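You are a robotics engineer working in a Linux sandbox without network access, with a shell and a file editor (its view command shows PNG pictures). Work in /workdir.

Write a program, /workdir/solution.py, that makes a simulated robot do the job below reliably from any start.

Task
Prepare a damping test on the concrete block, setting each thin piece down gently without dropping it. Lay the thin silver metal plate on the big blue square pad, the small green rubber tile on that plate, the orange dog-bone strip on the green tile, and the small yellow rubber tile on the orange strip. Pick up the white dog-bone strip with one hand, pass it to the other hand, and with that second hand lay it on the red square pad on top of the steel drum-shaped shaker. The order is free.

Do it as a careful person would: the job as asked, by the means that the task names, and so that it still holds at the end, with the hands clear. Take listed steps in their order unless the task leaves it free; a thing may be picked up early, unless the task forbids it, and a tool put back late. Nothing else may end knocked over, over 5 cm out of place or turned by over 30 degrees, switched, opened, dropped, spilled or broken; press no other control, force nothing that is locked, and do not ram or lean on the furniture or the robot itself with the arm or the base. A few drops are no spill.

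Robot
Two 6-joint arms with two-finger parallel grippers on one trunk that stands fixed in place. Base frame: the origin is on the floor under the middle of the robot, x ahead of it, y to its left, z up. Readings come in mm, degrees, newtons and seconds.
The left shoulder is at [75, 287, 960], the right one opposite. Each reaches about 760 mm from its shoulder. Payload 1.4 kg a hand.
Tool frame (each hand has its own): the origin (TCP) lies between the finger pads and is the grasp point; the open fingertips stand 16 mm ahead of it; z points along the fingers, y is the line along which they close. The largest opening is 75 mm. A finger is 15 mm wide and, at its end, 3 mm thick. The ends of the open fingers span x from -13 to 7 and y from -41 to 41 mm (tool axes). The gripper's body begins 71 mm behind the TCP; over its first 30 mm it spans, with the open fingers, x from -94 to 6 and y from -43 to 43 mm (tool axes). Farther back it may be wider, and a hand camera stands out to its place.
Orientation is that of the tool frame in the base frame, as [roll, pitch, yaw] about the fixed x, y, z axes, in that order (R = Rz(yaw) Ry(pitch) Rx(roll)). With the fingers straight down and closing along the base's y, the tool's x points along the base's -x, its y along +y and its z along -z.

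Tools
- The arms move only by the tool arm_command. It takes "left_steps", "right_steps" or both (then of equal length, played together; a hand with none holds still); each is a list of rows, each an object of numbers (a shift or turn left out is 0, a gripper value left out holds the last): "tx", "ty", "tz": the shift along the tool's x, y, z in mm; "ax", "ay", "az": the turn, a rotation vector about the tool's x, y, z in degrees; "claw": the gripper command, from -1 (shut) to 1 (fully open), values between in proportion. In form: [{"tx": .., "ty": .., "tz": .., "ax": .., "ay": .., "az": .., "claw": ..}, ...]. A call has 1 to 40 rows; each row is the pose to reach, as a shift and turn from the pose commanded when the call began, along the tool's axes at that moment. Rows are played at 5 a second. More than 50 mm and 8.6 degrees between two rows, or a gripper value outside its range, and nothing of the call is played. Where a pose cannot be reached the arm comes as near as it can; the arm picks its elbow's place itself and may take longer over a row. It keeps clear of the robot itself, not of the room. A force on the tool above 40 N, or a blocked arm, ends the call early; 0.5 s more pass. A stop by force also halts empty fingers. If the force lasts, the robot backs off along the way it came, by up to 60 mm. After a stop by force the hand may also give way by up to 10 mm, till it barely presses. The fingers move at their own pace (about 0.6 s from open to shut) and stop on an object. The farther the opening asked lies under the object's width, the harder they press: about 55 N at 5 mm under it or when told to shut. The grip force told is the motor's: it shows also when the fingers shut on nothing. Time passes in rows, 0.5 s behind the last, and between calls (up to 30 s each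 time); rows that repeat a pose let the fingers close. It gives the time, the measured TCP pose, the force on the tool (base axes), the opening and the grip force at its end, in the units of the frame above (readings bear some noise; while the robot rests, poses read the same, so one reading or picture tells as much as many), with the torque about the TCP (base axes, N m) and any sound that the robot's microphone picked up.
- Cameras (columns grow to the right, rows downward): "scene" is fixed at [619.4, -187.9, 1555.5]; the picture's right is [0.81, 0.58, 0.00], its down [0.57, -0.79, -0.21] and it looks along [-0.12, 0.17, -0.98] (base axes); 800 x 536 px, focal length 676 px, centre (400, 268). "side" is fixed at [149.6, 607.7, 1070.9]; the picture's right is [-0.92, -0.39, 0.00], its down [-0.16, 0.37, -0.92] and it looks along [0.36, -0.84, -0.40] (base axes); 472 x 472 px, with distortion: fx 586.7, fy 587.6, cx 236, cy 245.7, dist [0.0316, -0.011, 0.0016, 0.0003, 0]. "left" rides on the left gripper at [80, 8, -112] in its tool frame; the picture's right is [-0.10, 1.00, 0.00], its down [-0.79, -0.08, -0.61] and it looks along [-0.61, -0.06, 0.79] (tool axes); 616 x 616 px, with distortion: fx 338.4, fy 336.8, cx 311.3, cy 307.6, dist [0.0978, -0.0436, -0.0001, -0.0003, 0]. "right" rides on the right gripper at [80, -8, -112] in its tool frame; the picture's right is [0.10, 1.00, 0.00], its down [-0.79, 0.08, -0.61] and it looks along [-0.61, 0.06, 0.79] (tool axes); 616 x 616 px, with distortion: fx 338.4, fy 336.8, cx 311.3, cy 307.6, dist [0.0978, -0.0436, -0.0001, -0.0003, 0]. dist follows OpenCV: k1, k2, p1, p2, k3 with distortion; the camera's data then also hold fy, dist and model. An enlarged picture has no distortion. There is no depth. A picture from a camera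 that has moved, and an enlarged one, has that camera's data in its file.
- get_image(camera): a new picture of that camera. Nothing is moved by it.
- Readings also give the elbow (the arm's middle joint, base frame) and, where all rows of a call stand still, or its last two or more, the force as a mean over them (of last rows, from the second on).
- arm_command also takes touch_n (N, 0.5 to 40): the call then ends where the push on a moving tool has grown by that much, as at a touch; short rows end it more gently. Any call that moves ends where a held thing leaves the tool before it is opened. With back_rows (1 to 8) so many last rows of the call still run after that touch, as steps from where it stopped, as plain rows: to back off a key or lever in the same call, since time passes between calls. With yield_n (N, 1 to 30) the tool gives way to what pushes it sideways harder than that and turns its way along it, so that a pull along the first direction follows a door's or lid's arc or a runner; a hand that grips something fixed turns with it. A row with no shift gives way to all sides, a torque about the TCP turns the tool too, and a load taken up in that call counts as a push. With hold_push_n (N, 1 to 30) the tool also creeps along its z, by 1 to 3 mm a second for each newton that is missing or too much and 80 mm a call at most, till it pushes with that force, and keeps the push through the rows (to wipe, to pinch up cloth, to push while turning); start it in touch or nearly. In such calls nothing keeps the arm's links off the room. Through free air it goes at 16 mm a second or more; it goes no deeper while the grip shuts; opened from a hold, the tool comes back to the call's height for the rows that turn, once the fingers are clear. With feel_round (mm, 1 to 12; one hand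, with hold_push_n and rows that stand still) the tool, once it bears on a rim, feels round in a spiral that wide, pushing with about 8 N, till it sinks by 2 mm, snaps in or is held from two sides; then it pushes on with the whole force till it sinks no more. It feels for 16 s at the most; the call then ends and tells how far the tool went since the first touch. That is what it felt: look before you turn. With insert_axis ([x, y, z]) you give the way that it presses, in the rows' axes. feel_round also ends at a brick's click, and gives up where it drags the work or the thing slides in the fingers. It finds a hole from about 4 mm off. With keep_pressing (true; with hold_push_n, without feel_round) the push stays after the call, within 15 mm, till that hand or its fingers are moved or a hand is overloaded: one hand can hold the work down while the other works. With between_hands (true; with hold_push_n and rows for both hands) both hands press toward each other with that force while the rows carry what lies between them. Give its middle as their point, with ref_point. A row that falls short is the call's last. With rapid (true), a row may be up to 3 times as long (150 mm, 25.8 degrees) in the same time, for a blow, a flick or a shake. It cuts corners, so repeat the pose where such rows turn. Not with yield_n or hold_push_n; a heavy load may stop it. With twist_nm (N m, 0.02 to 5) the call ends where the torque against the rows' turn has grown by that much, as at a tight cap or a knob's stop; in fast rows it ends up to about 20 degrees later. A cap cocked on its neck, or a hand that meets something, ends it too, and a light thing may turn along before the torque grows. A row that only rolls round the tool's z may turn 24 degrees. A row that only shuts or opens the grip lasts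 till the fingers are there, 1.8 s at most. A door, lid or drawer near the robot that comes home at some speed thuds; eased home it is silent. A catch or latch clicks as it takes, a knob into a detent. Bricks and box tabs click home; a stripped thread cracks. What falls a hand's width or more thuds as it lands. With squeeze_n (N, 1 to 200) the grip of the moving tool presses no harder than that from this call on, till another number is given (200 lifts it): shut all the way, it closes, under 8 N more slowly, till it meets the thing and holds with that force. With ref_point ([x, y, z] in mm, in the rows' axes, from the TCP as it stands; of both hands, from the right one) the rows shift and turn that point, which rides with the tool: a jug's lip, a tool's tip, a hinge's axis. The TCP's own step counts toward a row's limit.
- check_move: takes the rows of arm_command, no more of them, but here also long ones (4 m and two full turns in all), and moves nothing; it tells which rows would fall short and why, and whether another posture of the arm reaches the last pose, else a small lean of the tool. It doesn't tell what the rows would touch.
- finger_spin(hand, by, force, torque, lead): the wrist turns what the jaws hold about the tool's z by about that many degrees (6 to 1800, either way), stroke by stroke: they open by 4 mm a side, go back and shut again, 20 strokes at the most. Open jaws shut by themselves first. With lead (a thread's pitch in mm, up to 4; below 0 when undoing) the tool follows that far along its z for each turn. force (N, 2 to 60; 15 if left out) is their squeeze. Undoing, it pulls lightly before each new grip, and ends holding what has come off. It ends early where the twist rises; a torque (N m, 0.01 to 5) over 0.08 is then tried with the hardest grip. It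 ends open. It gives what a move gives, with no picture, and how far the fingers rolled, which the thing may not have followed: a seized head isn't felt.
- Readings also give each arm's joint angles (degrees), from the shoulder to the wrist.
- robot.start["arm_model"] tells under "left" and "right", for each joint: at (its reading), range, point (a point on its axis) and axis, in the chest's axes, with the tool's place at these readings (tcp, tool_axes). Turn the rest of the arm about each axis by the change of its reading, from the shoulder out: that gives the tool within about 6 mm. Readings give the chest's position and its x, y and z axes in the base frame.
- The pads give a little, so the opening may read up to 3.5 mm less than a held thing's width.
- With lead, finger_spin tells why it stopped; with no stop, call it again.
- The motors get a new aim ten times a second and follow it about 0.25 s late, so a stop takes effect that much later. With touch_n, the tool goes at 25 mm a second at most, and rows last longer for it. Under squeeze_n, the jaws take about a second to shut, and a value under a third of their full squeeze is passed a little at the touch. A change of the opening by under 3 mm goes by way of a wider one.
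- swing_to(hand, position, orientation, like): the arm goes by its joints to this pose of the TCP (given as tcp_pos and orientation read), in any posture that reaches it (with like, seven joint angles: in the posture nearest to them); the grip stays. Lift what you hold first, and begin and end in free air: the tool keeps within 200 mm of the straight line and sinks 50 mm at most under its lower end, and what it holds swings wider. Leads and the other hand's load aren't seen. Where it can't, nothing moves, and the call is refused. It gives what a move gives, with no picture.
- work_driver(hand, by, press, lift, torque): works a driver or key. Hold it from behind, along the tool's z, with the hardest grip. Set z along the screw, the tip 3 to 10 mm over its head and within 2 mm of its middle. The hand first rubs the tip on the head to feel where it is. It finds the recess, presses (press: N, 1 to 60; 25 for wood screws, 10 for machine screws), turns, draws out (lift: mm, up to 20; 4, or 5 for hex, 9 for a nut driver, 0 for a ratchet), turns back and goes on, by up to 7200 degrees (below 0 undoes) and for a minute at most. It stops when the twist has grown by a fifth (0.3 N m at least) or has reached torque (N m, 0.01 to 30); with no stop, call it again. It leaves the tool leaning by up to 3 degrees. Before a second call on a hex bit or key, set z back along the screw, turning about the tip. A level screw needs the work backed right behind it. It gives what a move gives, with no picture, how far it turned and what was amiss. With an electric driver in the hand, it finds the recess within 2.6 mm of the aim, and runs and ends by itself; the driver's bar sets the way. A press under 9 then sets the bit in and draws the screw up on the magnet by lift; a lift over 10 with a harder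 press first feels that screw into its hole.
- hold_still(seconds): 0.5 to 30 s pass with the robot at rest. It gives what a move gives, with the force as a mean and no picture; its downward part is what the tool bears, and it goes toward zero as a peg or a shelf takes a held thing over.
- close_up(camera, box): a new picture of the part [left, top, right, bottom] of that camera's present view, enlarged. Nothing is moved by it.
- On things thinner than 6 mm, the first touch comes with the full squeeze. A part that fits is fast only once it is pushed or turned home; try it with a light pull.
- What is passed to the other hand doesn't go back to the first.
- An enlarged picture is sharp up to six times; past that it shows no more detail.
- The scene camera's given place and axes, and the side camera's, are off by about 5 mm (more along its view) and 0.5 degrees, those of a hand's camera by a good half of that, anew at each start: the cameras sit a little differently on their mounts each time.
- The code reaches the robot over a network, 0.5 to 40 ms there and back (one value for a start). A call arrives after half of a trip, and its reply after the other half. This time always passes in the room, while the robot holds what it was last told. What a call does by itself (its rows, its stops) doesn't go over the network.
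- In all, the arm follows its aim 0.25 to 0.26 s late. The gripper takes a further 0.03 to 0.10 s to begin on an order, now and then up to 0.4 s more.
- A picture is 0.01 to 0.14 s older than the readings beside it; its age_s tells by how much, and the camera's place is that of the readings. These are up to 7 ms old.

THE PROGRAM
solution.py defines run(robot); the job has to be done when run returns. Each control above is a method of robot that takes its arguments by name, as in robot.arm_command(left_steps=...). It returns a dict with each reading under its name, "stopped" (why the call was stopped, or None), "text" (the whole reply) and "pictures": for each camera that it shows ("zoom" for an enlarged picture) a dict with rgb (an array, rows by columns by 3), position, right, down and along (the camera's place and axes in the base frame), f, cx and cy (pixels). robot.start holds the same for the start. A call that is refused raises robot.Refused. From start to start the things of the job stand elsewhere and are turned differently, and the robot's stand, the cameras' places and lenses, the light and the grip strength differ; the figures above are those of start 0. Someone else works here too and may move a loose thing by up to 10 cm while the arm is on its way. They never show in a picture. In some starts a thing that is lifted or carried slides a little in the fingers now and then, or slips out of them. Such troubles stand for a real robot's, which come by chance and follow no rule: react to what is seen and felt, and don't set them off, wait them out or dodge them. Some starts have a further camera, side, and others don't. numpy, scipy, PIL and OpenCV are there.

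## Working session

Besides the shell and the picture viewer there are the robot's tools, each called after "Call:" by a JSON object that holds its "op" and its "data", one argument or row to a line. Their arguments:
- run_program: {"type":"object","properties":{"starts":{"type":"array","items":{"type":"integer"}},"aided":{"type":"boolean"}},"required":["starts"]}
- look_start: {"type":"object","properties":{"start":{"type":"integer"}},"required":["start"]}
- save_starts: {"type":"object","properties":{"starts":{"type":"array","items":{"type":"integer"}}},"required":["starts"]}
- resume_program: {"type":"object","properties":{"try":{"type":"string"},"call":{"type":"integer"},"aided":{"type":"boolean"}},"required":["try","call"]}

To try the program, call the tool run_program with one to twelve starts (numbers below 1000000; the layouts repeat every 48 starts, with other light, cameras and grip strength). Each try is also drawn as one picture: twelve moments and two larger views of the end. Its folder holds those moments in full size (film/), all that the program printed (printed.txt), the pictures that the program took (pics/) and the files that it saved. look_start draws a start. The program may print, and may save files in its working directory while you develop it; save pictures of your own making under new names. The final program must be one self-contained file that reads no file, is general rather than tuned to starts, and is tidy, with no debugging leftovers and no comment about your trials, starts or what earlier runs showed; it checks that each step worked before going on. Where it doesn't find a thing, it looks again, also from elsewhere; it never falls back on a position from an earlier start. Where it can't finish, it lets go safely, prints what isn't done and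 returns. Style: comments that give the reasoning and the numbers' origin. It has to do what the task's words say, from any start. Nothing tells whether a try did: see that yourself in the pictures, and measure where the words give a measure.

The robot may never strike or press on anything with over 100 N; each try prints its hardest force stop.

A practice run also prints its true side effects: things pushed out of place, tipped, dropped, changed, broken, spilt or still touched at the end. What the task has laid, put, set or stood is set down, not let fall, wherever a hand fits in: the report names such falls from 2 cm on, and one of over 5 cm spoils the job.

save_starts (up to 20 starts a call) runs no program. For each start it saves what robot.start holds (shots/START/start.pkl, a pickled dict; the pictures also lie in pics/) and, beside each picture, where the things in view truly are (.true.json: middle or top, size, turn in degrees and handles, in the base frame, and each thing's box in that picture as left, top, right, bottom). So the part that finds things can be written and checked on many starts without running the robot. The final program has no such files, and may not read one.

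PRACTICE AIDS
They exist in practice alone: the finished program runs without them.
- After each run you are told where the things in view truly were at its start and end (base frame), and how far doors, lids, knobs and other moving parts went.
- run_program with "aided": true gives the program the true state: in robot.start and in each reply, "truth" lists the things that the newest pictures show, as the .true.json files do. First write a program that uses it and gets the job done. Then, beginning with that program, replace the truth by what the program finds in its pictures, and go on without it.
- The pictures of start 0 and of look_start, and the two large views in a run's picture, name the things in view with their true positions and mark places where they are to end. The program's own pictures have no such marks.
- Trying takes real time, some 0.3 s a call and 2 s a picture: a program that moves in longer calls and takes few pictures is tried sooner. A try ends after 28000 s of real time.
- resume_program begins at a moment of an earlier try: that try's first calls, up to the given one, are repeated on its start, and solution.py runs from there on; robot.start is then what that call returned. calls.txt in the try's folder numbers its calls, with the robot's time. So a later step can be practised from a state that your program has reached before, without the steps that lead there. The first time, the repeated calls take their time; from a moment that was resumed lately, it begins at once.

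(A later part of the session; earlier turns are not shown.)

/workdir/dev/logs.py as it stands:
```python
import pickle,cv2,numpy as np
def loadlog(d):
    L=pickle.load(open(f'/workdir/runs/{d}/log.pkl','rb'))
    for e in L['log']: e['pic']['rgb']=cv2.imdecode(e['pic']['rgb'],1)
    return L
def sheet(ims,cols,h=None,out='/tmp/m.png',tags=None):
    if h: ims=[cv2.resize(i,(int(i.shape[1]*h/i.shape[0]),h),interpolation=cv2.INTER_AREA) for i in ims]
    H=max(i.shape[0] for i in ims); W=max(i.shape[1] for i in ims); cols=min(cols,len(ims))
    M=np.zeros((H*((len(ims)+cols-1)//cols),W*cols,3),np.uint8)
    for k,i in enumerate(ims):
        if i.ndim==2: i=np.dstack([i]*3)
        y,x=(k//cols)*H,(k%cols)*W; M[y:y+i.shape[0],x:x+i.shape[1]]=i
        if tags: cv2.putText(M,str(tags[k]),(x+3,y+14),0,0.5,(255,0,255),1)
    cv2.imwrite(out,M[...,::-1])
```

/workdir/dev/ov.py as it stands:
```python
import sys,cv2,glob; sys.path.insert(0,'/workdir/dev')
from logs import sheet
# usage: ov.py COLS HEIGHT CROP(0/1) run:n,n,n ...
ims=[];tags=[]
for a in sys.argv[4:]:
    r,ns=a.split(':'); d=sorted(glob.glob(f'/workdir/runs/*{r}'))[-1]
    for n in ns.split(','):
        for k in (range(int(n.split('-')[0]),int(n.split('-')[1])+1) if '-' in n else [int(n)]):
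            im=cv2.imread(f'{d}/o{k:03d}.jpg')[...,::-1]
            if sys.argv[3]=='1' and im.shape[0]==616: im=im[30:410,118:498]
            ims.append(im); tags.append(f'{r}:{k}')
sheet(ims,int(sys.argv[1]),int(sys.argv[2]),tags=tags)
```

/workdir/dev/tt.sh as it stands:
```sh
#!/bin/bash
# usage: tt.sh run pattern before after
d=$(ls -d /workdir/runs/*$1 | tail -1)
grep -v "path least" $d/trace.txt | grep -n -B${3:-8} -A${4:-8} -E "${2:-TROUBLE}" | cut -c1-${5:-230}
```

View /tmp/m.png

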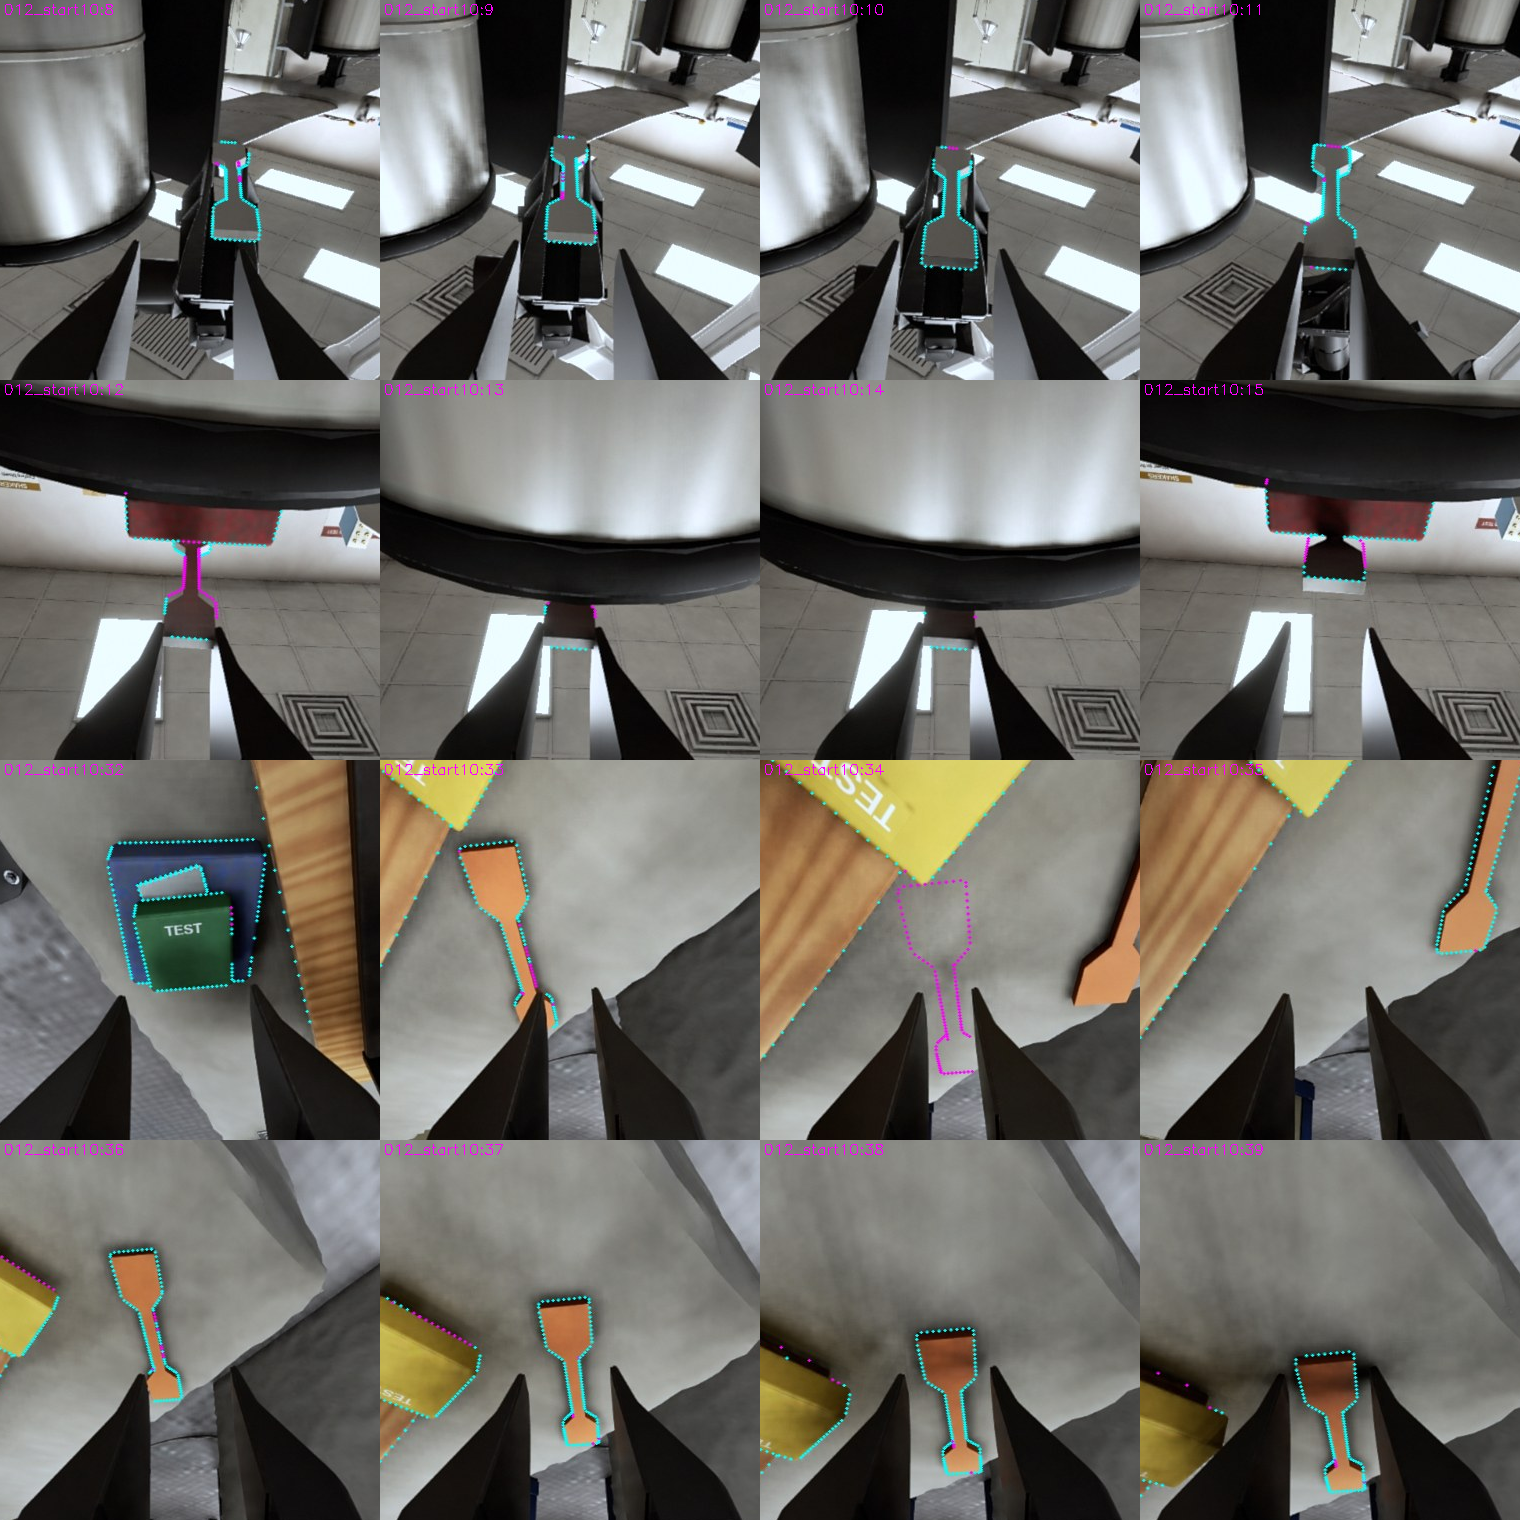

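Call:
{"op": "run_program", "data": {
  "starts": [0,2,4,5,6,8,9,11,13,14,15,16]
}}

```text
start 0: the program ran to its end; ended at 281 s after 152 calls; force stops 0; side effects: none; picture: runs/013_start0/film.png
truly, at the start (base frame, mm): shim middle [492.0, -228.0, 551.0], turned -49.0 degrees; impact pad middle [463.0, -42.0, 560.0], turned -89.0 degrees; rubber sample middle [474.0, 92.0, 558.0], turned -91.0 degrees; tensile coupon middle [610.0, 25.0, 553.0], turned 8.0 degrees; tensile coupon middle [571.0, 107.0, 553.0], turned -8.0 degrees; impact pad middle [670.0, -170.0, 896.0], turned -90.0 degrees; rubber sample middle [535.0, -25.0, 580.0], turned -90.0 degrees; specimen shaker table middle [673.0, -174.0, 868.0], slid to -0.0 (shut -5.0, open 5.0)
truly, at the end (base frame, mm): shim middle [464.0, -41.0, 571.0], turned 30.0 degrees; impact pad middle [463.0, -42.0, 560.0], turned -89.0 degrees; rubber sample middle [468.0, -44.0, 580.0], turned -130.0 degrees; tensile coupon middle [469.0, -45.0, 591.0], turned -40.0 degrees; tensile coupon middle [671.0, -170.0, 909.0], turned -171.0 degrees; impact pad middle [670.0, -170.0, 896.0], turned -90.0 degrees; rubber sample middle [472.0, -48.0, 602.0], turned -40.0 degrees; sweep controller power switch middle [452.0, -506.0, 616.0], turned to -0.0 degrees (shut 0.0, open 44.0); specimen shaker table middle [673.0, -174.0, 868.0], slid to -0.1 (shut -5.0, open 5.0); sweep controller level dial middle [457.0, -580.0, 619.0], turned to 0.0 degrees (shut 0.0, open 100.0); right wing middle [778.0, 468.0, 979.0], turned to 0.0 degrees (shut -5.0, open 5.0)
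truly, parts that move: specimen shaker table slides from -5 (shut) to 5 (open) mm: -0 at the start, -0.2 to -0 on the way, -0.1 at the end; sweep controller power switch turns from 0 (shut) to 44 (open) degrees: -0 at the start, -0 to -0 on the way, -0 at the end; sweep controller level dial turns from 0 (shut) to 100 (open) degrees: 0 at the start, 0 to 0 on the way, 0 at the end; grey cooling blower speed dial turns from 0 (shut) to 100 (open) degrees: 0 at the start, 0 to 0 on the way, 0 at the end; sweep controller start button slides from 0 (shut) to 3 (open) mm: -0 at the start, -0 to -0 on the way, -0 at the end; right wing turns from -5 (shut) to 5 (open) degrees: 0 at the start, 0 to 0 on the way, 0 at the end
Setback: the plate piece is not to be seen in its place.
Setback: the plate piece is not to be seen in its place.
Done: the stack stands on the blue pad and the white strip lies on the red pad.
calls 152 looks 51 cpu 61

start 2: the program ran to its end; ended at 281 s after 151 calls; force stops 0; side effects: none; picture: runs/013_start2/film.png
truly, at the start (base frame, mm): shim middle [572.0, -173.0, 551.0], turned 72.0 degrees; impact pad middle [421.0, -53.0, 560.0], turned -45.0 degrees; rubber sample middle [367.0, 11.0, 558.0], turned -17.0 degrees; tensile coupon middle [438.0, 92.0, 553.0], turned -137.0 degrees; tensile coupon middle [546.0, 219.0, 553.0], turned -150.0 degrees; impact pad middle [665.0, 0.0, 896.0], turned -45.0 degrees; rubber sample middle [467.0, 7.0, 580.0], turned -45.0 degrees; right wing middle [289.0, 528.0, 979.0], turned to 0.0 degrees (shut -5.0, open 5.0); right aileron middle [587.0, 419.0, 966.0], turned to -0.0 degrees (shut -20.0, open 20.0); specimen shaker table middle [670.0, -1.0, 868.0],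 slid to -0.0 (shut -5.0, open 5.0)
truly, at the end (base frame, mm): shim middle [424.0, -52.0, 571.0], turned 30.0 degrees; impact pad middle [421.0, -53.0, 560.0], turned -45.0 degrees; rubber sample middle [426.0, -53.0, 580.0], turned -49.0 degrees; tensile coupon middle [428.0, -55.0, 591.0], turned 130.0 degrees; tensile coupon middle [662.0, -3.0, 909.0], turned 30.0 degrees; impact pad middle [665.0, 0.0, 896.0], turned -45.0 degrees; rubber sample middle [428.0, -54.0, 602.0], turned -139.0 degrees; right wing middle [289.0, 528.0, 979.0], turned to 0.0 degrees (shut -5.0, open 5.0); specimen shaker table middle [670.0, -1.0, 868.0], slid to -0.0 (shut -5.0, open 5.0)
truly, parts that move: right wing turns from -5 (shut) to 5 (open) degrees: 0 at the start, 0 to 0 on the way, 0 at the end; right aileron turns from -20 (shut) to 20 (open) degrees: -0 at the start, -0 to -0 on the way, -0 at the end; specimen shaker table slides from -5 (shut) to 5 (open) mm: -0 at the start, -0.1 to -0 on the way, -0 at the end; grey cooling blower speed dial turns from 0 (shut) to 100 (open) degrees: 0 at the start, 0 to 0 on the way, 0 at the end; sweep controller power switch turns from 0 (shut) to 44 (open) degrees: -0 at the start, -0 to -0 on the way, -0 at the end; sweep controller level dial turns from 0 (shut) to 100 (open) degrees: 0 at the start, 0 to 0 on the way, 0 at the end
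Done: the stack stands on the blue pad and the white strip lies on the red pad.
calls 151 looks 52 cpu 62

start 4: the program ran to its end; ended at 271 s after 139 calls; force stops 0; side effects: none; picture: runs/013_start4/film.png
truly, at the start (base frame, mm): shim middle [558.0, -224.0, 551.0], turned -69.0 degrees; impact pad middle [421.0, -53.0, 560.0], turned -45.0 degrees; rubber sample middle [322.0, 32.0, 558.0], turned -35.0 degrees; tensile coupon middle [468.0, 77.0, 553.0], turned 55.0 degrees; tensile coupon middle [501.0, 178.0, 553.0], turned -45.0 degrees; impact pad middle [665.0, 0.0, 896.0], turned -45.0 degrees; rubber sample middle [467.0, 7.0, 580.0], turned -45.0 degrees
truly, at the end (base frame, mm): shim middle [420.0, -53.0, 571.0], turned 150.0 degrees; impact pad middle [421.0, -53.0, 560.0], turned -45.0 degrees; rubber sample middle [419.0, -53.0, 580.0], turned 51.0 degrees; tensile coupon middle [421.0, -53.0, 591.0], turned 11.0 degrees; tensile coupon middle [669.0, 1.0, 909.0], turned -150.0 degrees; impact pad middle [665.0, 0.0, 896.0], turned -45.0 degrees; rubber sample middle [424.0, -53.0, 602.0], turned 11.0 degrees; right wing middle [289.0, 528.0, 979.0], turned to 0.0 degrees (shut -5.0, open 5.0); specimen shaker table middle [670.0, 0.0, 868.0], slid to -0.0 (shut -5.0, open 5.0)
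truly, parts that move: specimen shaker table slides from -5 (shut) to 5 (open) mm: -0 at the start, -0.1 to -0 on the way, -0 at the end; grey cooling blower speed dial turns from 0 (shut) to 100 (open) degrees: 0 at the start, 0 to 0 on the way, 0 at the end; sweep controller power switch turns from 0 (shut) to 44 (open) degrees: -0 at the start, -0 to -0 on the way, -0 at the end; right wing turns from -5 (shut) to 5 (open) degrees: 0 at the start, 0 to 0 on the way, 0 at the end; sweep controller level dial turns from 0 (shut) to 100 (open) degrees: 0 at the start, 0 to 0 on the way, 0 at the end
Done: the stack stands on the blue pad and the white strip lies on the red pad.
calls 139 looks 50 cpu 62

start 5: the program ran to its end; ended at 282 s after 144 calls; force stops 0; side effects: none; picture: runs/013_start5/film.png
truly, at the start (base frame, mm): shim middle [394.0, -106.0, 551.0], turned 88.0 degrees; impact pad middle [399.0, 28.0, 560.0], turned 102.0 degrees; rubber sample middle [391.0, 134.0, 558.0], turned 163.0 degrees; tensile coupon middle [573.0, 76.0, 553.0], turned -177.0 degrees; tensile coupon middle [541.0, 143.0, 553.0], turned -4.0 degrees; impact pad middle [620.0, -120.0, 896.0], turned -90.0 degrees; rubber sample middle [485.0, 25.0, 580.0], turned -90.0 degrees; specimen shaker table middle [623.0, -124.0, 868.0], slid to -0.0 (shut -5.0, open 5.0)
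truly, at the end (base frame, mm): shim middle [401.0, 29.0, 571.0], turned 99.0 degrees; impact pad middle [400.0, 28.0, 560.0], turned 102.0 degrees; rubber sample middle [403.0, 26.0, 580.0], turned -129.0 degrees; tensile coupon middle [405.0, 23.0, 591.0], turned 140.0 degrees; tensile coupon middle [624.0, -117.0, 909.0], turned -157.0 degrees; impact pad middle [620.0, -121.0, 896.0], turned -86.0 degrees; rubber sample middle [408.0, 21.0, 602.0], turned -39.0 degrees; sweep controller power switch middle [402.0, -456.0, 616.0], turned to -0.0 degrees (shut 0.0, open 44.0); sweep controller level dial middle [407.0, -530.0, 619.0], turned to 0.0 degrees (shut 0.0, open 100.0); right wing middle [728.0, 518.0, 979.0], turned to 0.0 degrees (shut -5.0, open 5.0); specimen shaker table middle [623.0, -124.0, 868.0], slid to -0.1 (shut -5.0, open 5.0); sweep controller start button middle [412.0, -604.0, 617.0], slid to -0.0 (shut 0.0, open 3.0)
truly, parts that move: specimen shaker table slides from -5 (shut) to 5 (open) mm: -0 at the start, -0.2 to -0 on the way, -0.1 at the end; sweep controller power switch turns from 0 (shut) to 44 (open) degrees: -0 at the start, -0 to -0 on the way, -0 at the end; sweep controller level dial turns from 0 (shut) to 100 (open) degrees: 0 at the start, 0 to 0 on the way, 0 at the end; sweep controller start button slides from 0 (shut) to 3 (open) mm: -0 at the start, -0 to -0 on the way, -0 at the end; grey cooling blower speed dial turns from 0 (shut) to 100 (open) degrees: 0 at the start, 0 to 0 on the way, 0 at the end; right wing turns from -5 (shut) to 5 (open) degrees: 0 at the start, 0 to 0 on the way, 0 at the end
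Done: the stack stands on the blue pad and the white strip lies on the red pad.
calls 144 looks 50 cpu 69

start 6: the program ran to its end; ended at 272 s after 147 calls; force stops 0; side effects: none; picture: runs/013_start6/film.png
truly, at the start (base frame, mm): shim middle [456.0, -185.0, 551.0], turned -177.0 degrees; impact pad middle [402.0, -25.0, 560.0], turned -126.0 degrees; rubber sample middle [417.0, 99.0, 558.0], turned 82.0 degrees; tensile coupon middle [550.0, 85.0, 553.0], turned 0.0 degrees; tensile coupon middle [607.0, 142.0, 553.0], turned 164.0 degrees; impact pad middle [620.0, -120.0, 896.0], turned -90.0 degrees; rubber sample middle [485.0, 25.0, 580.0], turned -90.0 degrees; specimen shaker table middle [623.0, -124.0, 868.0], slid to -0.0 (shut -5.0, open 5.0)
truly, at the end (base frame, mm): shim middle [404.0, -22.0, 571.0], turned -140.0 degrees; impact pad middle [402.0, -25.0, 560.0], turned -126.0 degrees; rubber sample middle [405.0, -23.0, 580.0], turned 41.0 degrees; tensile coupon middle [406.0, -24.0, 591.0], turned -39.0 degrees; tensile coupon middle [624.0, -119.0, 909.0], turned 23.0 degrees; impact pad middle [620.0, -121.0, 896.0], turned -85.0 degrees; rubber sample middle [408.0, -26.0, 602.0], turned -130.0 degrees; sweep controller power switch middle [402.0, -456.0, 616.0], turned to -0.0 degrees (shut 0.0, open 44.0); sweep controller level dial middle [407.0, -530.0, 619.0], turned to 0.0 degrees (shut 0.0, open 100.0); right wing middle [728.0, 518.0, 979.0], turned to 0.0 degrees (shut -5.0, open 5.0); specimen shaker table middle [623.0, -124.0, 868.0], slid to -0.0 (shut -5.0, open 5.0); sweep controller start button middle [412.0, -604.0, 617.0], slid to -0.0 (shut 0.0, open 3.0)
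truly, parts that move: specimen shaker table slides from -5 (shut) to 5 (open) mm: -0 at the start, -0.3 to -0 on the way, -0 at the end; sweep controller power switch turns from 0 (shut) to 44 (open) degrees: -0 at the start, -0 to -0 on the way, -0 at the end; sweep controller level dial turns from 0 (shut) to 100 (open) degrees: 0 at the start, 0 to 0 on the way, 0 at the end; sweep controller start button slides from 0 (shut) to 3 (open) mm: -0 at the start, -0 to -0 on the way, -0 at the end; grey cooling blower speed dial turns from 0 (shut) to 100 (open) degrees: 0 at the start, 0 to 0 on the way, 0 at the end; right wing turns from -5 (shut) to 5 (open) degrees: 0 at the start, 0 to 0 on the way, 0 at the end
Done: the stack stands on the blue pad and the white strip lies on the red pad.
calls 147 looks 50 cpu 58

start 8: the program ran to its end; ended at 273 s after 142 calls; force stops 0; side effects: none; picture: runs/013_start8/film.png
truly, at the start (base frame, mm): shim middle [508.0, -153.0, 551.0], turned -90.0 degrees; impact pad middle [441.0, -88.0, 560.0], turned 62.0 degrees; rubber sample middle [389.0, 34.0, 558.0], turned 151.0 degrees; tensile coupon middle [521.0, 118.0, 553.0], turned -130.0 degrees; tensile coupon middle [460.0, 134.0, 553.0], turned 46.0 degrees; impact pad middle [665.0, 0.0, 896.0], turned -45.0 degrees; rubber sample middle [467.0, 7.0, 580.0], turned -45.0 degrees; right wing middle [289.0, 528.0, 979.0], turned to 0.0 degrees (shut -5.0, open 5.0); right aileron middle [586.0, 419.0, 966.0], turned to -0.0 degrees (shut -20.0, open 20.0); specimen shaker table middle [670.0, 0.0, 868.0], slid to -0.0 (shut -5.0, open 5.0)
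truly, at the end (base frame, mm): shim middle [442.0, -88.0, 571.0], turned -29.0 degrees; impact pad middle [441.0, -88.0, 560.0], turned 62.0 degrees; rubber sample middle [443.0, -88.0, 580.0], turned 120.0 degrees; tensile coupon middle [444.0, -87.0, 591.0], turned 140.0 degrees; tensile coupon middle [669.0, 3.0, 909.0], turned -151.0 degrees; impact pad middle [664.0, 0.0, 896.0], turned -47.0 degrees; rubber sample middle [443.0, -87.0, 602.0], turned -130.0 degrees; right wing middle [289.0, 528.0, 979.0], turned to 0.0 degrees (shut -5.0, open 5.0); right aileron middle [586.0, 419.0, 966.0], turned to -0.0 degrees (shut -20.0, open 20.0); specimen shaker table middle [670.0, 0.0, 868.0], slid to -0.1 (shut -5.0, open 5.0)
truly, parts that move: right wing turns from -5 (shut) to 5 (open) degrees: 0 at the start, 0 to 0 on the way, 0 at the end; right aileron turns from -20 (shut) to 20 (open) degrees: -0 at the start, -0 to -0 on the way, -0 at the end; specimen shaker table slides from -5 (shut) to 5 (open) mm: -0 at the start, -0.1 to -0 on the way, -0.1 at the end; sweep controller power switch turns from 0 (shut) to 44 (open) degrees: -0 at the start, -0 to -0 on the way, -0 at the end; sweep controller level dial turns from 0 (shut) to 100 (open) degrees: 0 at the start, 0 to 0 on the way, 0 at the end
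Done: the stack stands on the blue pad and the white strip lies on the red pad.
calls 142 looks 49 cpu 62

start 9: the program ran to its end; ended at 243 s after 133 calls; force stops 0; side effects: none; picture: runs/013_start9/film.png
truly, at the start (base frame, mm): shim middle [398.0, -147.0, 551.0], turned -153.0 degrees; impact pad middle [440.0, -64.0, 560.0], turned -82.0 degrees; rubber sample middle [427.0, 134.0, 558.0], turned -158.0 degrees; tensile coupon middle [549.0, 100.0, 553.0], turned 9.0 degrees; tensile coupon middle [550.0, 145.0, 553.0], turned 0.0 degrees; impact pad middle [620.0, -120.0, 896.0], turned -90.0 degrees; rubber sample middle [485.0, 25.0, 580.0], turned -90.0 degrees; specimen shaker table middle [623.0, -124.0, 868.0], slid to -0.0 (shut -5.0, open 5.0)
truly, at the end (base frame, mm): shim middle [442.0, -62.0, 571.0], turned -141.0 degrees; impact pad middle [440.0, -64.0, 560.0], turned -82.0 degrees; rubber sample middle [426.0, 107.0, 558.0], turned 160.0 degrees; tensile coupon middle [549.0, 100.0, 553.0], turned 9.0 degrees; tensile coupon middle [623.0, -117.0, 909.0], turned -160.0 degrees; impact pad middle [620.0, -120.0, 896.0], turned -90.0 degrees; rubber sample middle [485.0, 25.0, 580.0], turned -90.0 degrees; sweep controller power switch middle [402.0, -456.0, 616.0], turned to -0.0 degrees (shut 0.0, open 44.0); sweep controller level dial middle [407.0, -530.0, 619.0], turned to 0.0 degrees (shut 0.0, open 100.0); right wing middle [728.0, 519.0, 979.0], turned to 0.0 degrees (shut -5.0, open 5.0); specimen shaker table middle [623.0, -124.0, 868.0], slid to -0.1 (shut -5.0, open 5.0); sweep controller start button middle [412.0, -604.0, 617.0], slid to -0.0 (shut 0.0, open 3.0)
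truly, parts that move: specimen shaker table slides from -5 (shut) to 5 (open) mm: -0 at the start, -0.2 to -0 on the way, -0.1 at the end; sweep controller power switch turns from 0 (shut) to 44 (open) degrees: -0 at the start, -0 to -0 on the way, -0 at the end; sweep controller level dial turns from 0 (shut) to 100 (open) degrees: 0 at the start, 0 to 0 on the way, 0 at the end; grey cooling blower speed dial turns from 0 (shut) to 100 (open) degrees: 0 at the start, 0 to 0 on the way, 0 at the end; right wing turns from -5 (shut) to 5 (open) degrees: 0 at the start, 0 to 0 on the way, 0 at the end; sweep controller start button slides from 0 (shut) to 3 (open) mm: -0 at the start, -0 to -0 on the way, -0 at the end
Setback: the plate piece is not to be seen in its place.
Setback: the plate piece is not to be seen in its place.
Setback: the plate piece is not to be seen in its place.
Setback: the plate piece is not to be seen in its place.
Setback: the plate piece is not to be seen in its place.
Setback: the plate piece is not to be seen in its place.
Setback: the plate piece is not to be seen in its place.
Setback: the plate piece is not to be seen in its place.
Setback: the plate piece is not to be seen in its place.
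Setback: the plate piece is not to be seen in its place.
Setback: the plate piece is not to be seen in its place.
Setback: the plate piece is not to be seen in its place.
Setback: the plate piece is not to be seen in its place.
Setback: the plate piece is not to be seen in its place.
Setback: the plate piece is not to be seen in its place.
Not done: the green piece does not lie on the plate one.
Not done: the orange piece does not lie on the green one.
Not done: the yellow piece does not lie on the orange one.
calls 133 looks 50 cpu 63

start 11: the program ran to its end; ended at 260 s after 138 calls; force stops 0; side effects: none; picture: runs/013_start11/film.png
truly, at the start (base frame, mm): shim middle [456.0, -262.0, 551.0], turned 50.0 degrees; impact pad middle [401.0, -116.0, 560.0], turned 21.0 degrees; rubber sample middle [417.0, 24.0, 558.0], turned -112.0 degrees; tensile coupon middle [526.0, 38.0, 553.0], turned -175.0 degrees; tensile coupon middle [613.0, 81.0, 553.0], turned -179.0 degrees; impact pad middle [620.0, -170.0, 896.0], turned -90.0 degrees; rubber sample middle [485.0, -25.0, 580.0], turned -90.0 degrees; specimen shaker table middle [623.0, -174.0, 868.0], slid to -0.0 (shut -5.0, open 5.0)
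truly, at the end (base frame, mm): shim middle [403.0, -117.0, 571.0], turned 31.0 degrees; impact pad middle [401.0, -116.0, 560.0], turned 21.0 degrees; rubber sample middle [403.0, -118.0, 580.0], turned -149.0 degrees; tensile coupon middle [406.0, -121.0, 591.0], turned 121.0 degrees; tensile coupon middle [624.0, -169.0, 909.0], turned 23.0 degrees; impact pad middle [619.0, -171.0, 896.0], turned -84.0 degrees; rubber sample middle [406.0, -122.0, 602.0], turned -150.0 degrees; specimen shaker table middle [623.0, -174.0, 868.0], slid to -0.0 (shut -5.0, open 5.0); sweep controller power switch middle [402.0, -506.0, 616.0], turned to -0.0 degrees (shut 0.0, open 44.0); right wing middle [728.0, 468.0, 979.0], turned to 0.0 degrees (shut -5.0, open 5.0); sweep controller level dial middle [407.0, -580.0, 619.0], turned to 0.0 degrees (shut 0.0, open 100.0)
truly, parts that move: specimen shaker table slides from -5 (shut) to 5 (open) mm: -0 at the start, -0.3 to -0 on the way, -0 at the end; sweep controller power switch turns from 0 (shut) to 44 (open) degrees: -0 at the start, -0 to -0 on the way, -0 at the end; sweep controller level dial turns from 0 (shut) to 100 (open) degrees: 0 at the start, 0 to 0 on the way, 0 at the end; grey cooling blower speed dial turns from 0 (shut) to 100 (open) degrees: 0 at the start, 0 to 0 on the way, 0 at the end; right wing turns from -5 (shut) to 5 (open) degrees: 0 at the start, 0 to 0 on the way, 0 at the end; aircraft propeller turns from 0 (shut) to 360 (open) degrees: -0 at the start, -0 to -0 on the way, -0 at the end; sweep controller start button slides from 0 (shut) to 3 (open) mm: -0 at the start, -0 to -0 on the way, -0 at the end
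Done: the stack stands on the blue pad and the white strip lies on the red pad.
calls 138 looks 49 cpu 59

start 13: the program ran to its end; ended at 270 s after 146 calls; force stops 0; side effects: none; picture: runs/013_start13/film.png
truly, at the start (base frame, mm): shim middle [575.0, -84.0, 551.0], turned 149.0 degrees; impact pad middle [484.0, -66.0, 560.0], turned 143.0 degrees; rubber sample middle [418.0, 5.0, 558.0], turned -14.0 degrees; tensile coupon middle [615.0, 162.0, 553.0], turned 30.0 degrees; tensile coupon middle [541.0, 200.0, 553.0], turned 52.0 degrees; impact pad middle [735.0, 0.0, 896.0], turned -45.0 degrees; rubber sample middle [537.0, 7.0, 580.0], turned -45.0 degrees; right wing middle [360.0, 528.0, 979.0], turned to 0.0 degrees (shut -5.0, open 5.0)
truly, at the end (base frame, mm): shim middle [487.0, -64.0, 571.0], turned 121.0 degrees; impact pad middle [484.0, -66.0, 560.0], turned 143.0 degrees; rubber sample middle [486.0, -64.0, 580.0], turned 31.0 degrees; tensile coupon middle [486.0, -64.0, 591.0], turned -40.0 degrees; tensile coupon middle [739.0, 2.0, 909.0], turned -153.0 degrees; impact pad middle [735.0, 1.0, 896.0], turned -48.0 degrees; rubber sample middle [488.0, -63.0, 602.0], turned -129.0 degrees; right wing middle [360.0, 528.0, 979.0], turned to 0.0 degrees (shut -5.0, open 5.0)
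truly, parts that move: right wing turns from -5 (shut) to 5 (open) degrees: 0 at the start, 0 to 0 on the way, 0 at the end; grey cooling blower speed dial turns from 0 (shut) to 100 (open) degrees: 0 at the start, 0 to 0 on the way, 0 at the end; specimen shaker table slides from -5 (shut) to 5 (open) mm: -0 at the start, -0.1 to -0 on the way, -0 at the end; right aileron turns from -20 (shut) to 20 (open) degrees: -0 at the start, -0 to -0 on the way, -0 at the end; sweep controller power switch turns from 0 (shut) to 44 (open) degrees: -0 at the start, -0 to -0 on the way, -0 at the end; sweep controller level dial turns from 0 (shut) to 100 (open) degrees: 0 at the start, 0 to 0 on the way, 0 at the end
Done: the stack stands on the blue pad and the white strip lies on the red pad.
calls 146 looks 49 cpu 57

start 14: the program ran to its end; ended at 300 s after 160 calls; force stops 0; side effects: none; picture: runs/013_start14/film.png
truly, at the start (base frame, mm): shim middle [512.0, -160.0, 551.0], turned -124.0 degrees; impact pad middle [421.0, -53.0, 560.0], turned -45.0 degrees; rubber sample middle [364.0, 60.0, 558.0], turned 146.0 degrees; tensile coupon middle [470.0, 96.0, 553.0], turned 45.0 degrees; tensile coupon middle [472.0, 164.0, 553.0], turned -130.0 degrees; impact pad middle [665.0, 0.0, 896.0], turned -45.0 degrees; rubber sample middle [467.0, 7.0, 580.0], turned -45.0 degrees; right wing middle [289.0, 528.0, 979.0], turned to 0.0 degrees (shut -5.0, open 5.0); right aileron middle [586.0, 419.0, 966.0], turned to -0.0 degrees (shut -20.0, open 20.0); specimen shaker table middle [670.0, 0.0, 868.0], slid to -0.0 (shut -5.0, open 5.0)
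truly, at the end (base frame, mm): shim middle [422.0, -53.0, 571.0], turned -151.0 degrees; impact pad middle [421.0, -53.0, 560.0], turned -45.0 degrees; rubber sample middle [421.0, -54.0, 580.0], turned -140.0 degrees; tensile coupon middle [426.0, -53.0, 591.0], turned 11.0 degrees; tensile coupon middle [672.0, 3.0, 909.0], turned 20.0 degrees; impact pad middle [665.0, 0.0, 896.0], turned -46.0 degrees; rubber sample middle [429.0, -53.0, 602.0], turned 10.0 degrees; right wing middle [289.0, 528.0, 979.0], turned to 0.0 degrees (shut -5.0, open 5.0); right aileron middle [586.0, 419.0, 966.0], turned to -0.0 degrees (shut -20.0, open 20.0); specimen shaker table middle [670.0, 0.0, 868.0], slid to -0.0 (shut -5.0, open 5.0)
truly, parts that move: right wing turns from -5 (shut) to 5 (open) degrees: 0 at the start, 0 to 0 on the way, 0 at the end; right aileron turns from -20 (shut) to 20 (open) degrees: -0 at the start, -0 to -0 on the way, -0 at the end; specimen shaker table slides from -5 (shut) to 5 (open) mm: -0 at the start, -0.3 to -0 on the way, -0 at the end; grey cooling blower speed dial turns from 0 (shut) to 100 (open) degrees: 0 at the start, 0 to 0 on the way, 0 at the end; sweep controller power switch turns from 0 (shut) to 44 (open) degrees: -0 at the start, -0 to -0 on the way, -0 at the end
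Done: the stack stands on the blue pad and the white strip lies on the red pad.
calls 160 looks 53 cpu 64

start 15: the program ran to its end; ended at 262 s after 138 calls; force stops 0; side effects: none; picture: runs/013_start15/film.png
truly, at the start (base frame, mm): shim middle [547.0, -122.0, 551.0], turned -36.0 degrees; impact pad middle [439.0, -80.0, 560.0], turned -48.0 degrees; rubber sample middle [442.0, 49.0, 558.0], turned 130.0 degrees; tensile coupon middle [553.0, 181.0, 553.0], turned 42.0 degrees; tensile coupon middle [361.0, 69.0, 553.0], turned 63.0 degrees; impact pad middle [665.0, 0.0, 896.0], turned -45.0 degrees; rubber sample middle [467.0, 7.0, 580.0], turned -45.0 degrees; right wing middle [289.0, 528.0, 979.0], turned to 0.0 degrees (shut -5.0, open 5.0); right aileron middle [587.0, 419.0, 966.0], turned to -0.0 degrees (shut -20.0, open 20.0); specimen shaker table middle [670.0, -1.0, 868.0], slid to -0.0 (shut -5.0, open 5.0)
truly, at the end (base frame, mm): shim middle [439.0, -80.0, 571.0], turned 30.0 degrees; impact pad middle [439.0, -80.0, 560.0], turned -48.0 degrees; rubber sample middle [440.0, -80.0, 580.0], turned 130.0 degrees; tensile coupon middle [443.0, -77.0, 591.0], turned 30.0 degrees; tensile coupon middle [667.0, 2.0, 909.0], turned 30.0 degrees; impact pad middle [665.0, 0.0, 896.0], turned -45.0 degrees; rubber sample middle [445.0, -75.0, 602.0], turned -61.0 degrees; right wing middle [289.0, 528.0, 979.0], turned to 0.0 degrees (shut -5.0, open 5.0); specimen shaker table middle [670.0, -1.0, 868.0], slid to -0.1 (shut -5.0, open 5.0)
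truly, parts that move: right wing turns from -5 (shut) to 5 (open) degrees: 0 at the start, 0 to 0 on the way, 0 at the end; right aileron turns from -20 (shut) to 20 (open) degrees: -0 at the start, -0 to -0 on the way, -0 at the end; specimen shaker table slides from -5 (shut) to 5 (open) mm: -0 at the start, -0.1 to -0 on the way, -0.1 at the end; grey cooling blower speed dial turns from 0 (shut) to 100 (open) degrees: 0 at the start, 0 to 0 on the way, 0 at the end; sweep controller power switch turns from 0 (shut) to 44 (open) degrees: -0 at the start, -0 to -0 on the way, -0 at the end; sweep controller level dial turns from 0 (shut) to 100 (open) degrees: 0 at the start, 0 to 0 on the way, 0 at the end
Done: the stack stands on the blue pad and the white strip lies on the red pad.
calls 138 looks 49 cpu 60

start 16: the program ran to its end; ended at 298 s after 159 calls; force stops 0; side effects: none; picture: runs/013_start16/film.png
truly, at the start (base frame, mm): shim middle [388.0, -209.0, 551.0], turned -90.0 degrees; impact pad middle [404.0, -58.0, 560.0], turned -17.0 degrees; rubber sample middle [415.0, 112.0, 558.0], turned 120.0 degrees; tensile coupon middle [536.0, 84.0, 553.0], turned -163.0 degrees; tensile coupon middle [518.0, 158.0, 553.0], turned 5.0 degrees; impact pad middle [620.0, -120.0, 896.0], turned -90.0 degrees; rubber sample middle [485.0, 25.0, 580.0], turned -90.0 degrees; specimen shaker table middle [623.0, -124.0, 868.0], slid to -0.0 (shut -5.0, open 5.0)
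truly, at the end (base frame, mm): shim middle [406.0, -57.0, 571.0], turned 79.0 degrees; impact pad middle [404.0, -58.0, 560.0], turned -17.0 degrees; rubber sample middle [405.0, -56.0, 580.0], turned 40.0 degrees; tensile coupon middle [407.0, -58.0, 591.0], turned 130.0 degrees; tensile coupon middle [622.0, -120.0, 909.0], turned -156.0 degrees; impact pad middle [620.0, -121.0, 896.0], turned -85.0 degrees; rubber sample middle [406.0, -57.0, 602.0], turned -141.0 degrees; sweep controller power switch middle [402.0, -456.0, 616.0], turned to -0.0 degrees (shut 0.0, open 44.0); sweep controller level dial middle [407.0, -530.0, 619.0], turned to 0.0 degrees (shut 0.0, open 100.0); right wing middle [728.0, 518.0, 979.0], turned to 0.0 degrees (shut -5.0, open 5.0); specimen shaker table middle [623.0, -124.0, 868.0], slid to -0.0 (shut -5.0, open 5.0); sweep controller start button middle [412.0, -604.0, 617.0], slid to -0.0 (shut 0.0, open 3.0)
truly, parts that move: specimen shaker table slides from -5 (shut) to 5 (open) mm: -0 at the start, -0.2 to -0 on the way, -0 at the end; sweep controller power switch turns from 0 (shut) to 44 (open) degrees: -0 at the start, -0 to -0 on the way, -0 at the end; sweep controller level dial turns from 0 (shut) to 100 (open) degrees: 0 at the start, 0 to 0 on the way, 0 at the end; sweep controller start button slides from 0 (shut) to 3 (open) mm: -0 at the start, -0 to -0 on the way, -0 at the end; right wing turns from -5 (shut) to 5 (open) degrees: 0 at the start, 0 to 0 on the way, 0 at the end; grey cooling blower speed dial turns from 0 (shut) to 100 (open) degrees: 0 at the start, 0 to 0 on the way, 0 at the end
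Done: the stack stands on the blue pad and the white strip lies on the red pad.
calls 159 looks 51 cpu 61
```

```bash
cd /workdir; dev/tt.sh 013_start9 TROUBLE 4 0 | head -24; dev/tt.sh 013_start0 TROUBLE 3 3| head -20;  dev/tt.sh 013_start11 "lay white" 0 14; python3 dev/ov.py 4 380 1 013_start9:23,28,29,33 013_start0:23,28,29,30 013_start11:12-15
```

```text
83-[ 79 159.3] look27  l ye1.0/0.7 or1.0/0.2 bo0.8/0.2 *gr1.0/0.6 tip[420.1 138.6 582.8] d[-0.7  0.  -0.1  0.  -0.  -0.1] dhold[ 1.8  0.1 -0.5  0.1  0.6 -0.2] off[-18.7 200.1   6.3] lev[-1.   0.6] 0.5s
84-[ 79 159.3] == lay green left
85-[ 80 165.3]   move l len421 miss[-0.9  1.2 -2. ][-0.2  0.3 -0. ] F[ 0.1  0.1 -1.9] w42.8
86-[ 81 165.3] look28S l bl1.0/0.6 ye0.9/1.0 or1.0/0.5 bo0.9/0.3 *gr1.0/0.6 tip[407.  -44.6 602.4] d[2.8 0.1 1.4 0.  0.4 0.1] dhold[-0.1  0.  -0.  -0.4  0.3  0.2] off[-31.8  12.2  25.9] lev[-1.  -0.2] 1.2s
87:[ 81 165.3] TROUBLE the plate piece is not to be seen in its place
88-[ 81 165.3] PRINT Setback: the plate piece is not to be seen in its place.
89-[ 81 165.3] == lay green left
90-[ 82 168.4]   move l len5 miss[-1.2  1.1 -3.1][0.  0.1 0.2] F[ 1.6 -1.1 -2.4] w42.8
91-[ 83 168.4] look29S l bl1.0/0.6 ye0.9/1.0 or1.0/0.5 bo0.9/0.4 *gr1.0/0.6 tip[408.8 -45.1 603.9] d[-0.4  0.3  0.  -0.   0.  -0. ] dhold[ 0.3  0.  -0.3 -0.  -0.2 -0. ] off[-29.6  11.6  27.2] lev[0.1 0.1] 1.1s
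92:[ 83 168.4] TROUBLE the plate piece is not to be seen in its place
93-[ 83 168.4] PRINT Setback: the plate piece is not to be seen in its place.
94-[ 83 168.4] == lay green left
95-[ 84 171.4]   move l len3 miss[-3.8  2.3 -2.7][-0.1  0.5 -0.1] F[-4.3  4.9  2.1] w42.8
96-[ 85 171.4] look30S l bl1.0/0.6 ye1.0/1.0 or1.0/0.5 bo0.9/0.3 *gr1.0/0.6 tip[406.1 -44.2 604.5] d[-0.3  0.2 -0.1 -0.  -0.  -0.1] dhold[-0.1 -0.   0.  -0.  -0.1 -0. ] off[-32.4  12.6  27.7] lev[-0.4  0.1] 1.0s
97:[ 85 171.4] TROUBLE the plate piece is not to be seen in its place
98-[ 85 171.4] PRINT Setback: the plate piece is not to be seen in its place.
99-[ 85 171.4] == lay green left
100-[ 86 174.3]   move l len5 miss[-0.4 -0.   0.1][-0.   0.2  0.1] F[-2.   0.9 -1.1] w42.8
101-[ 87 174.3] look31S l bl1.0/0.6 ye0.9/1.0 or1.0/0.5 pl0.7/0.1 bo0.9/0.4 *gr1.0/0.6 tip[408.7 -46.3 607.1] d[ 0.6 -0.   0.2 -0.   0.1  0. ] dhold[-0.5 -0.   0.3  0.2  0.3 -0. ] off[-30.2  10.6  30.7] lev[-0.6  0.3] 1.0s
102:[ 87 174.3] TROUBLE the plate piece is not to be seen in its place
103-[ 87 174.3] PRINT Setback: the plate piece is not to be seen in its place.
104-[ 87 174.3] == lay green left
105-[ 88 177.1]   move l len3 miss[-1.9  0.9 -2. ][-0.2  0.2 -0. ] F[ 0.   0.8 -0.2] w42.8
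106-[ 89 177.1] look32S l bl1.0/0.6 ye0.9/1.0 or1.0/0.5 bo0.9/0.3 *gr1.0/0.6 tip[408.5 -45.8 604.8] d[-0.2  0.  -0.1  0.  -0.  -0. ] dhold[-0.2  0.1  0.2  0.   0.5  0.3] off[-30.6  11.2  28.6] lev[-0.6  0.2] 1.2s
85-[ 80 159.1] == lay green left
86-[ 81 162.6]   move l len157 miss[ 0.1  0.8 -0.6][-0.   0.2  0.1] F[ 3.2 -2.5 -2.5] w43.1
87-[ 82 162.6] look28S l bl1.0/0.6 ye1.0/0.4 or1.0/1.0 bo1.0/0.3 *gr1.0/0.6 tip[432.7 -17.5 604.2] d[ 1.7  1.8 -0.1 -0.1  0.2 -0.1] dhold[-0.3  0.   0.3 -0.   0.6 -0.1] off[-23.4  23.2  28.8] lev[-1.1  0.1] 1.1s
88:[ 82 162.6] TROUBLE the plate piece is not to be seen in its place
89-[ 82 162.6] PRINT Setback: the plate piece is not to be seen in its place.
90-[ 82 162.6] == lay green left
91-[ 83 165.6]   move l len4 miss[-2.9  2.  -2.6][-0.   0.4  0.1] F[ 2.8 -2.8 -3.7] w43.1
92-[ 84 165.6] look29S l bl1.0/0.6 ye1.0/0.4 or1.0/1.0 bo1.0/0.3 *gr1.0/0.6 tip[429.5 -19.2 602.3] d[ 0.2 -0.6 -0.1  0.   0.1  0.1] dhold[-0.2  0.   0.1  0.1  0.3 -0.1] off[-26.8  21.6  27.1] lev[-0.7  0.2] 0.8s
93:[ 84 165.6] TROUBLE the plate piece is not to be seen in its place
94-[ 84 165.6] PRINT Setback: the plate piece is not to be seen in its place.
95-[ 84 165.6] == lay green left
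96-[ 85 168.3]   move l len5 miss[-0.2 -0.5 -0. ][ 0.1 -0.   0. ] F[ 0.   0.1 -1.7] w43.1
33:[ 29  67.8] == lay white right
34-[ 30  76.2]   move r len550 miss[-1.2  0.5 -1.2][-0.1  0.3 -0.1] F[-0.8  0.  -0.8] w22.7
35-[ 31  76.2] look12S r re1.0/0.5 *wh0.9/0.8 tip[ 564.7 -180.2  928.5] d[-0.1  6.2  4.6 -0.3  0.2 -0.2] dhold[-0.4  0.1  0.1  0.1  0.2  0.2] off[-1.5  9.7 25.2] lev[ 0.4 -0.1] 0.7s
36-[ 32  79.1]   move r len20 miss[-0.5  0.6  0. ][0.1 0.1 0. ] F[ 0.2  0.2 -1.6] w22.7
37-[ 33  79.1] look13  r re0.9/0.5 *wh0.9/0.8 tip[ 564.7 -190.3  910.2] d[ 0.7 -1.9 -0.3  0.1 -0.   0.1] dhold[ 0.8  0.1  0.1  0.3 -0.  -0.1] off[-1.9 -2.   7.1] lev[0.2 0.4] 0.4s
38-[ 34  81.3]   move r len3 miss[ 0.4 -0.1  0.8][0.1 0.1 0. ] F[ 4.9 -0.1  1.1] w22.7
39-[ 35  83.0]   move r len6 miss[ 0.9 -0.4  1.9][ 0.1 -0.2  0. ] F[5.1 0.7 2.3] w22.7
40-[ 37  84.6]   touch r borne True calls3 miss[ 1.6 -0.7  2. ] F[1.8 0.5 0.2]
41-[ 38  84.6] look14  r re0.9/0.5 *wh0.9/0.8 tip[ 567.4 -188.5  904.7] d[-0.   0.8  0.2 -0.1 -0.  -0. ] dhold[ 0.5  0.   0.2  0.1  0.  -0. ] off[ 0.2 -0.   2.1] lev[-0.3  0.2] 0.4s
42-[ 39  86.2]   grip r 34 -> 33.8 0.2N moved[ 0.7  0.4 -0. ]
43-[ 40  88.9]   move r len40 miss[-0.8 -0.6 -3.2][-0.1  0.3  0. ] F[-4.6 -0.9 -2.3] w33.8
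44-[ 41  88.9] look15S r re1.0/0.8 wh0.9/1.0 tip[ 566.9 -188.1  942. ] d[-0.4  0.2  0.2  0.  -0.1  0.1] re->[ 612.4 -173.8  886. ][-1.4 -1.5 -0.  -0.   0.   5.4] wh->[ 616.4 -171.6  906. ][-2.5 -0.   0.  -0.   0.   3.4] 1.0s
45-[ 41  88.9] == pick  plate right {'heading': 0.0, 'along': 0.0, 'tilt': 35.0, 'lean': 0.0, 'skew': 0.0}
46-[ 42  96.6]   move r len490 miss[-0.5 -0.2 -0.4][-0.2 -0.1  0.1] F[-0.2  0.2 -0.6] w42.5
47-[ 43  96.6] look16S r bl1.0/0.8 gr1.0/1.0 or0.9/0.2 pl0.9/1.0 bo1.0/0.2 tip[ 422.5 -250.7  591. ] d[-0.  -1.9 -1.7  0.3  0.  -0.1] 0.9s
```

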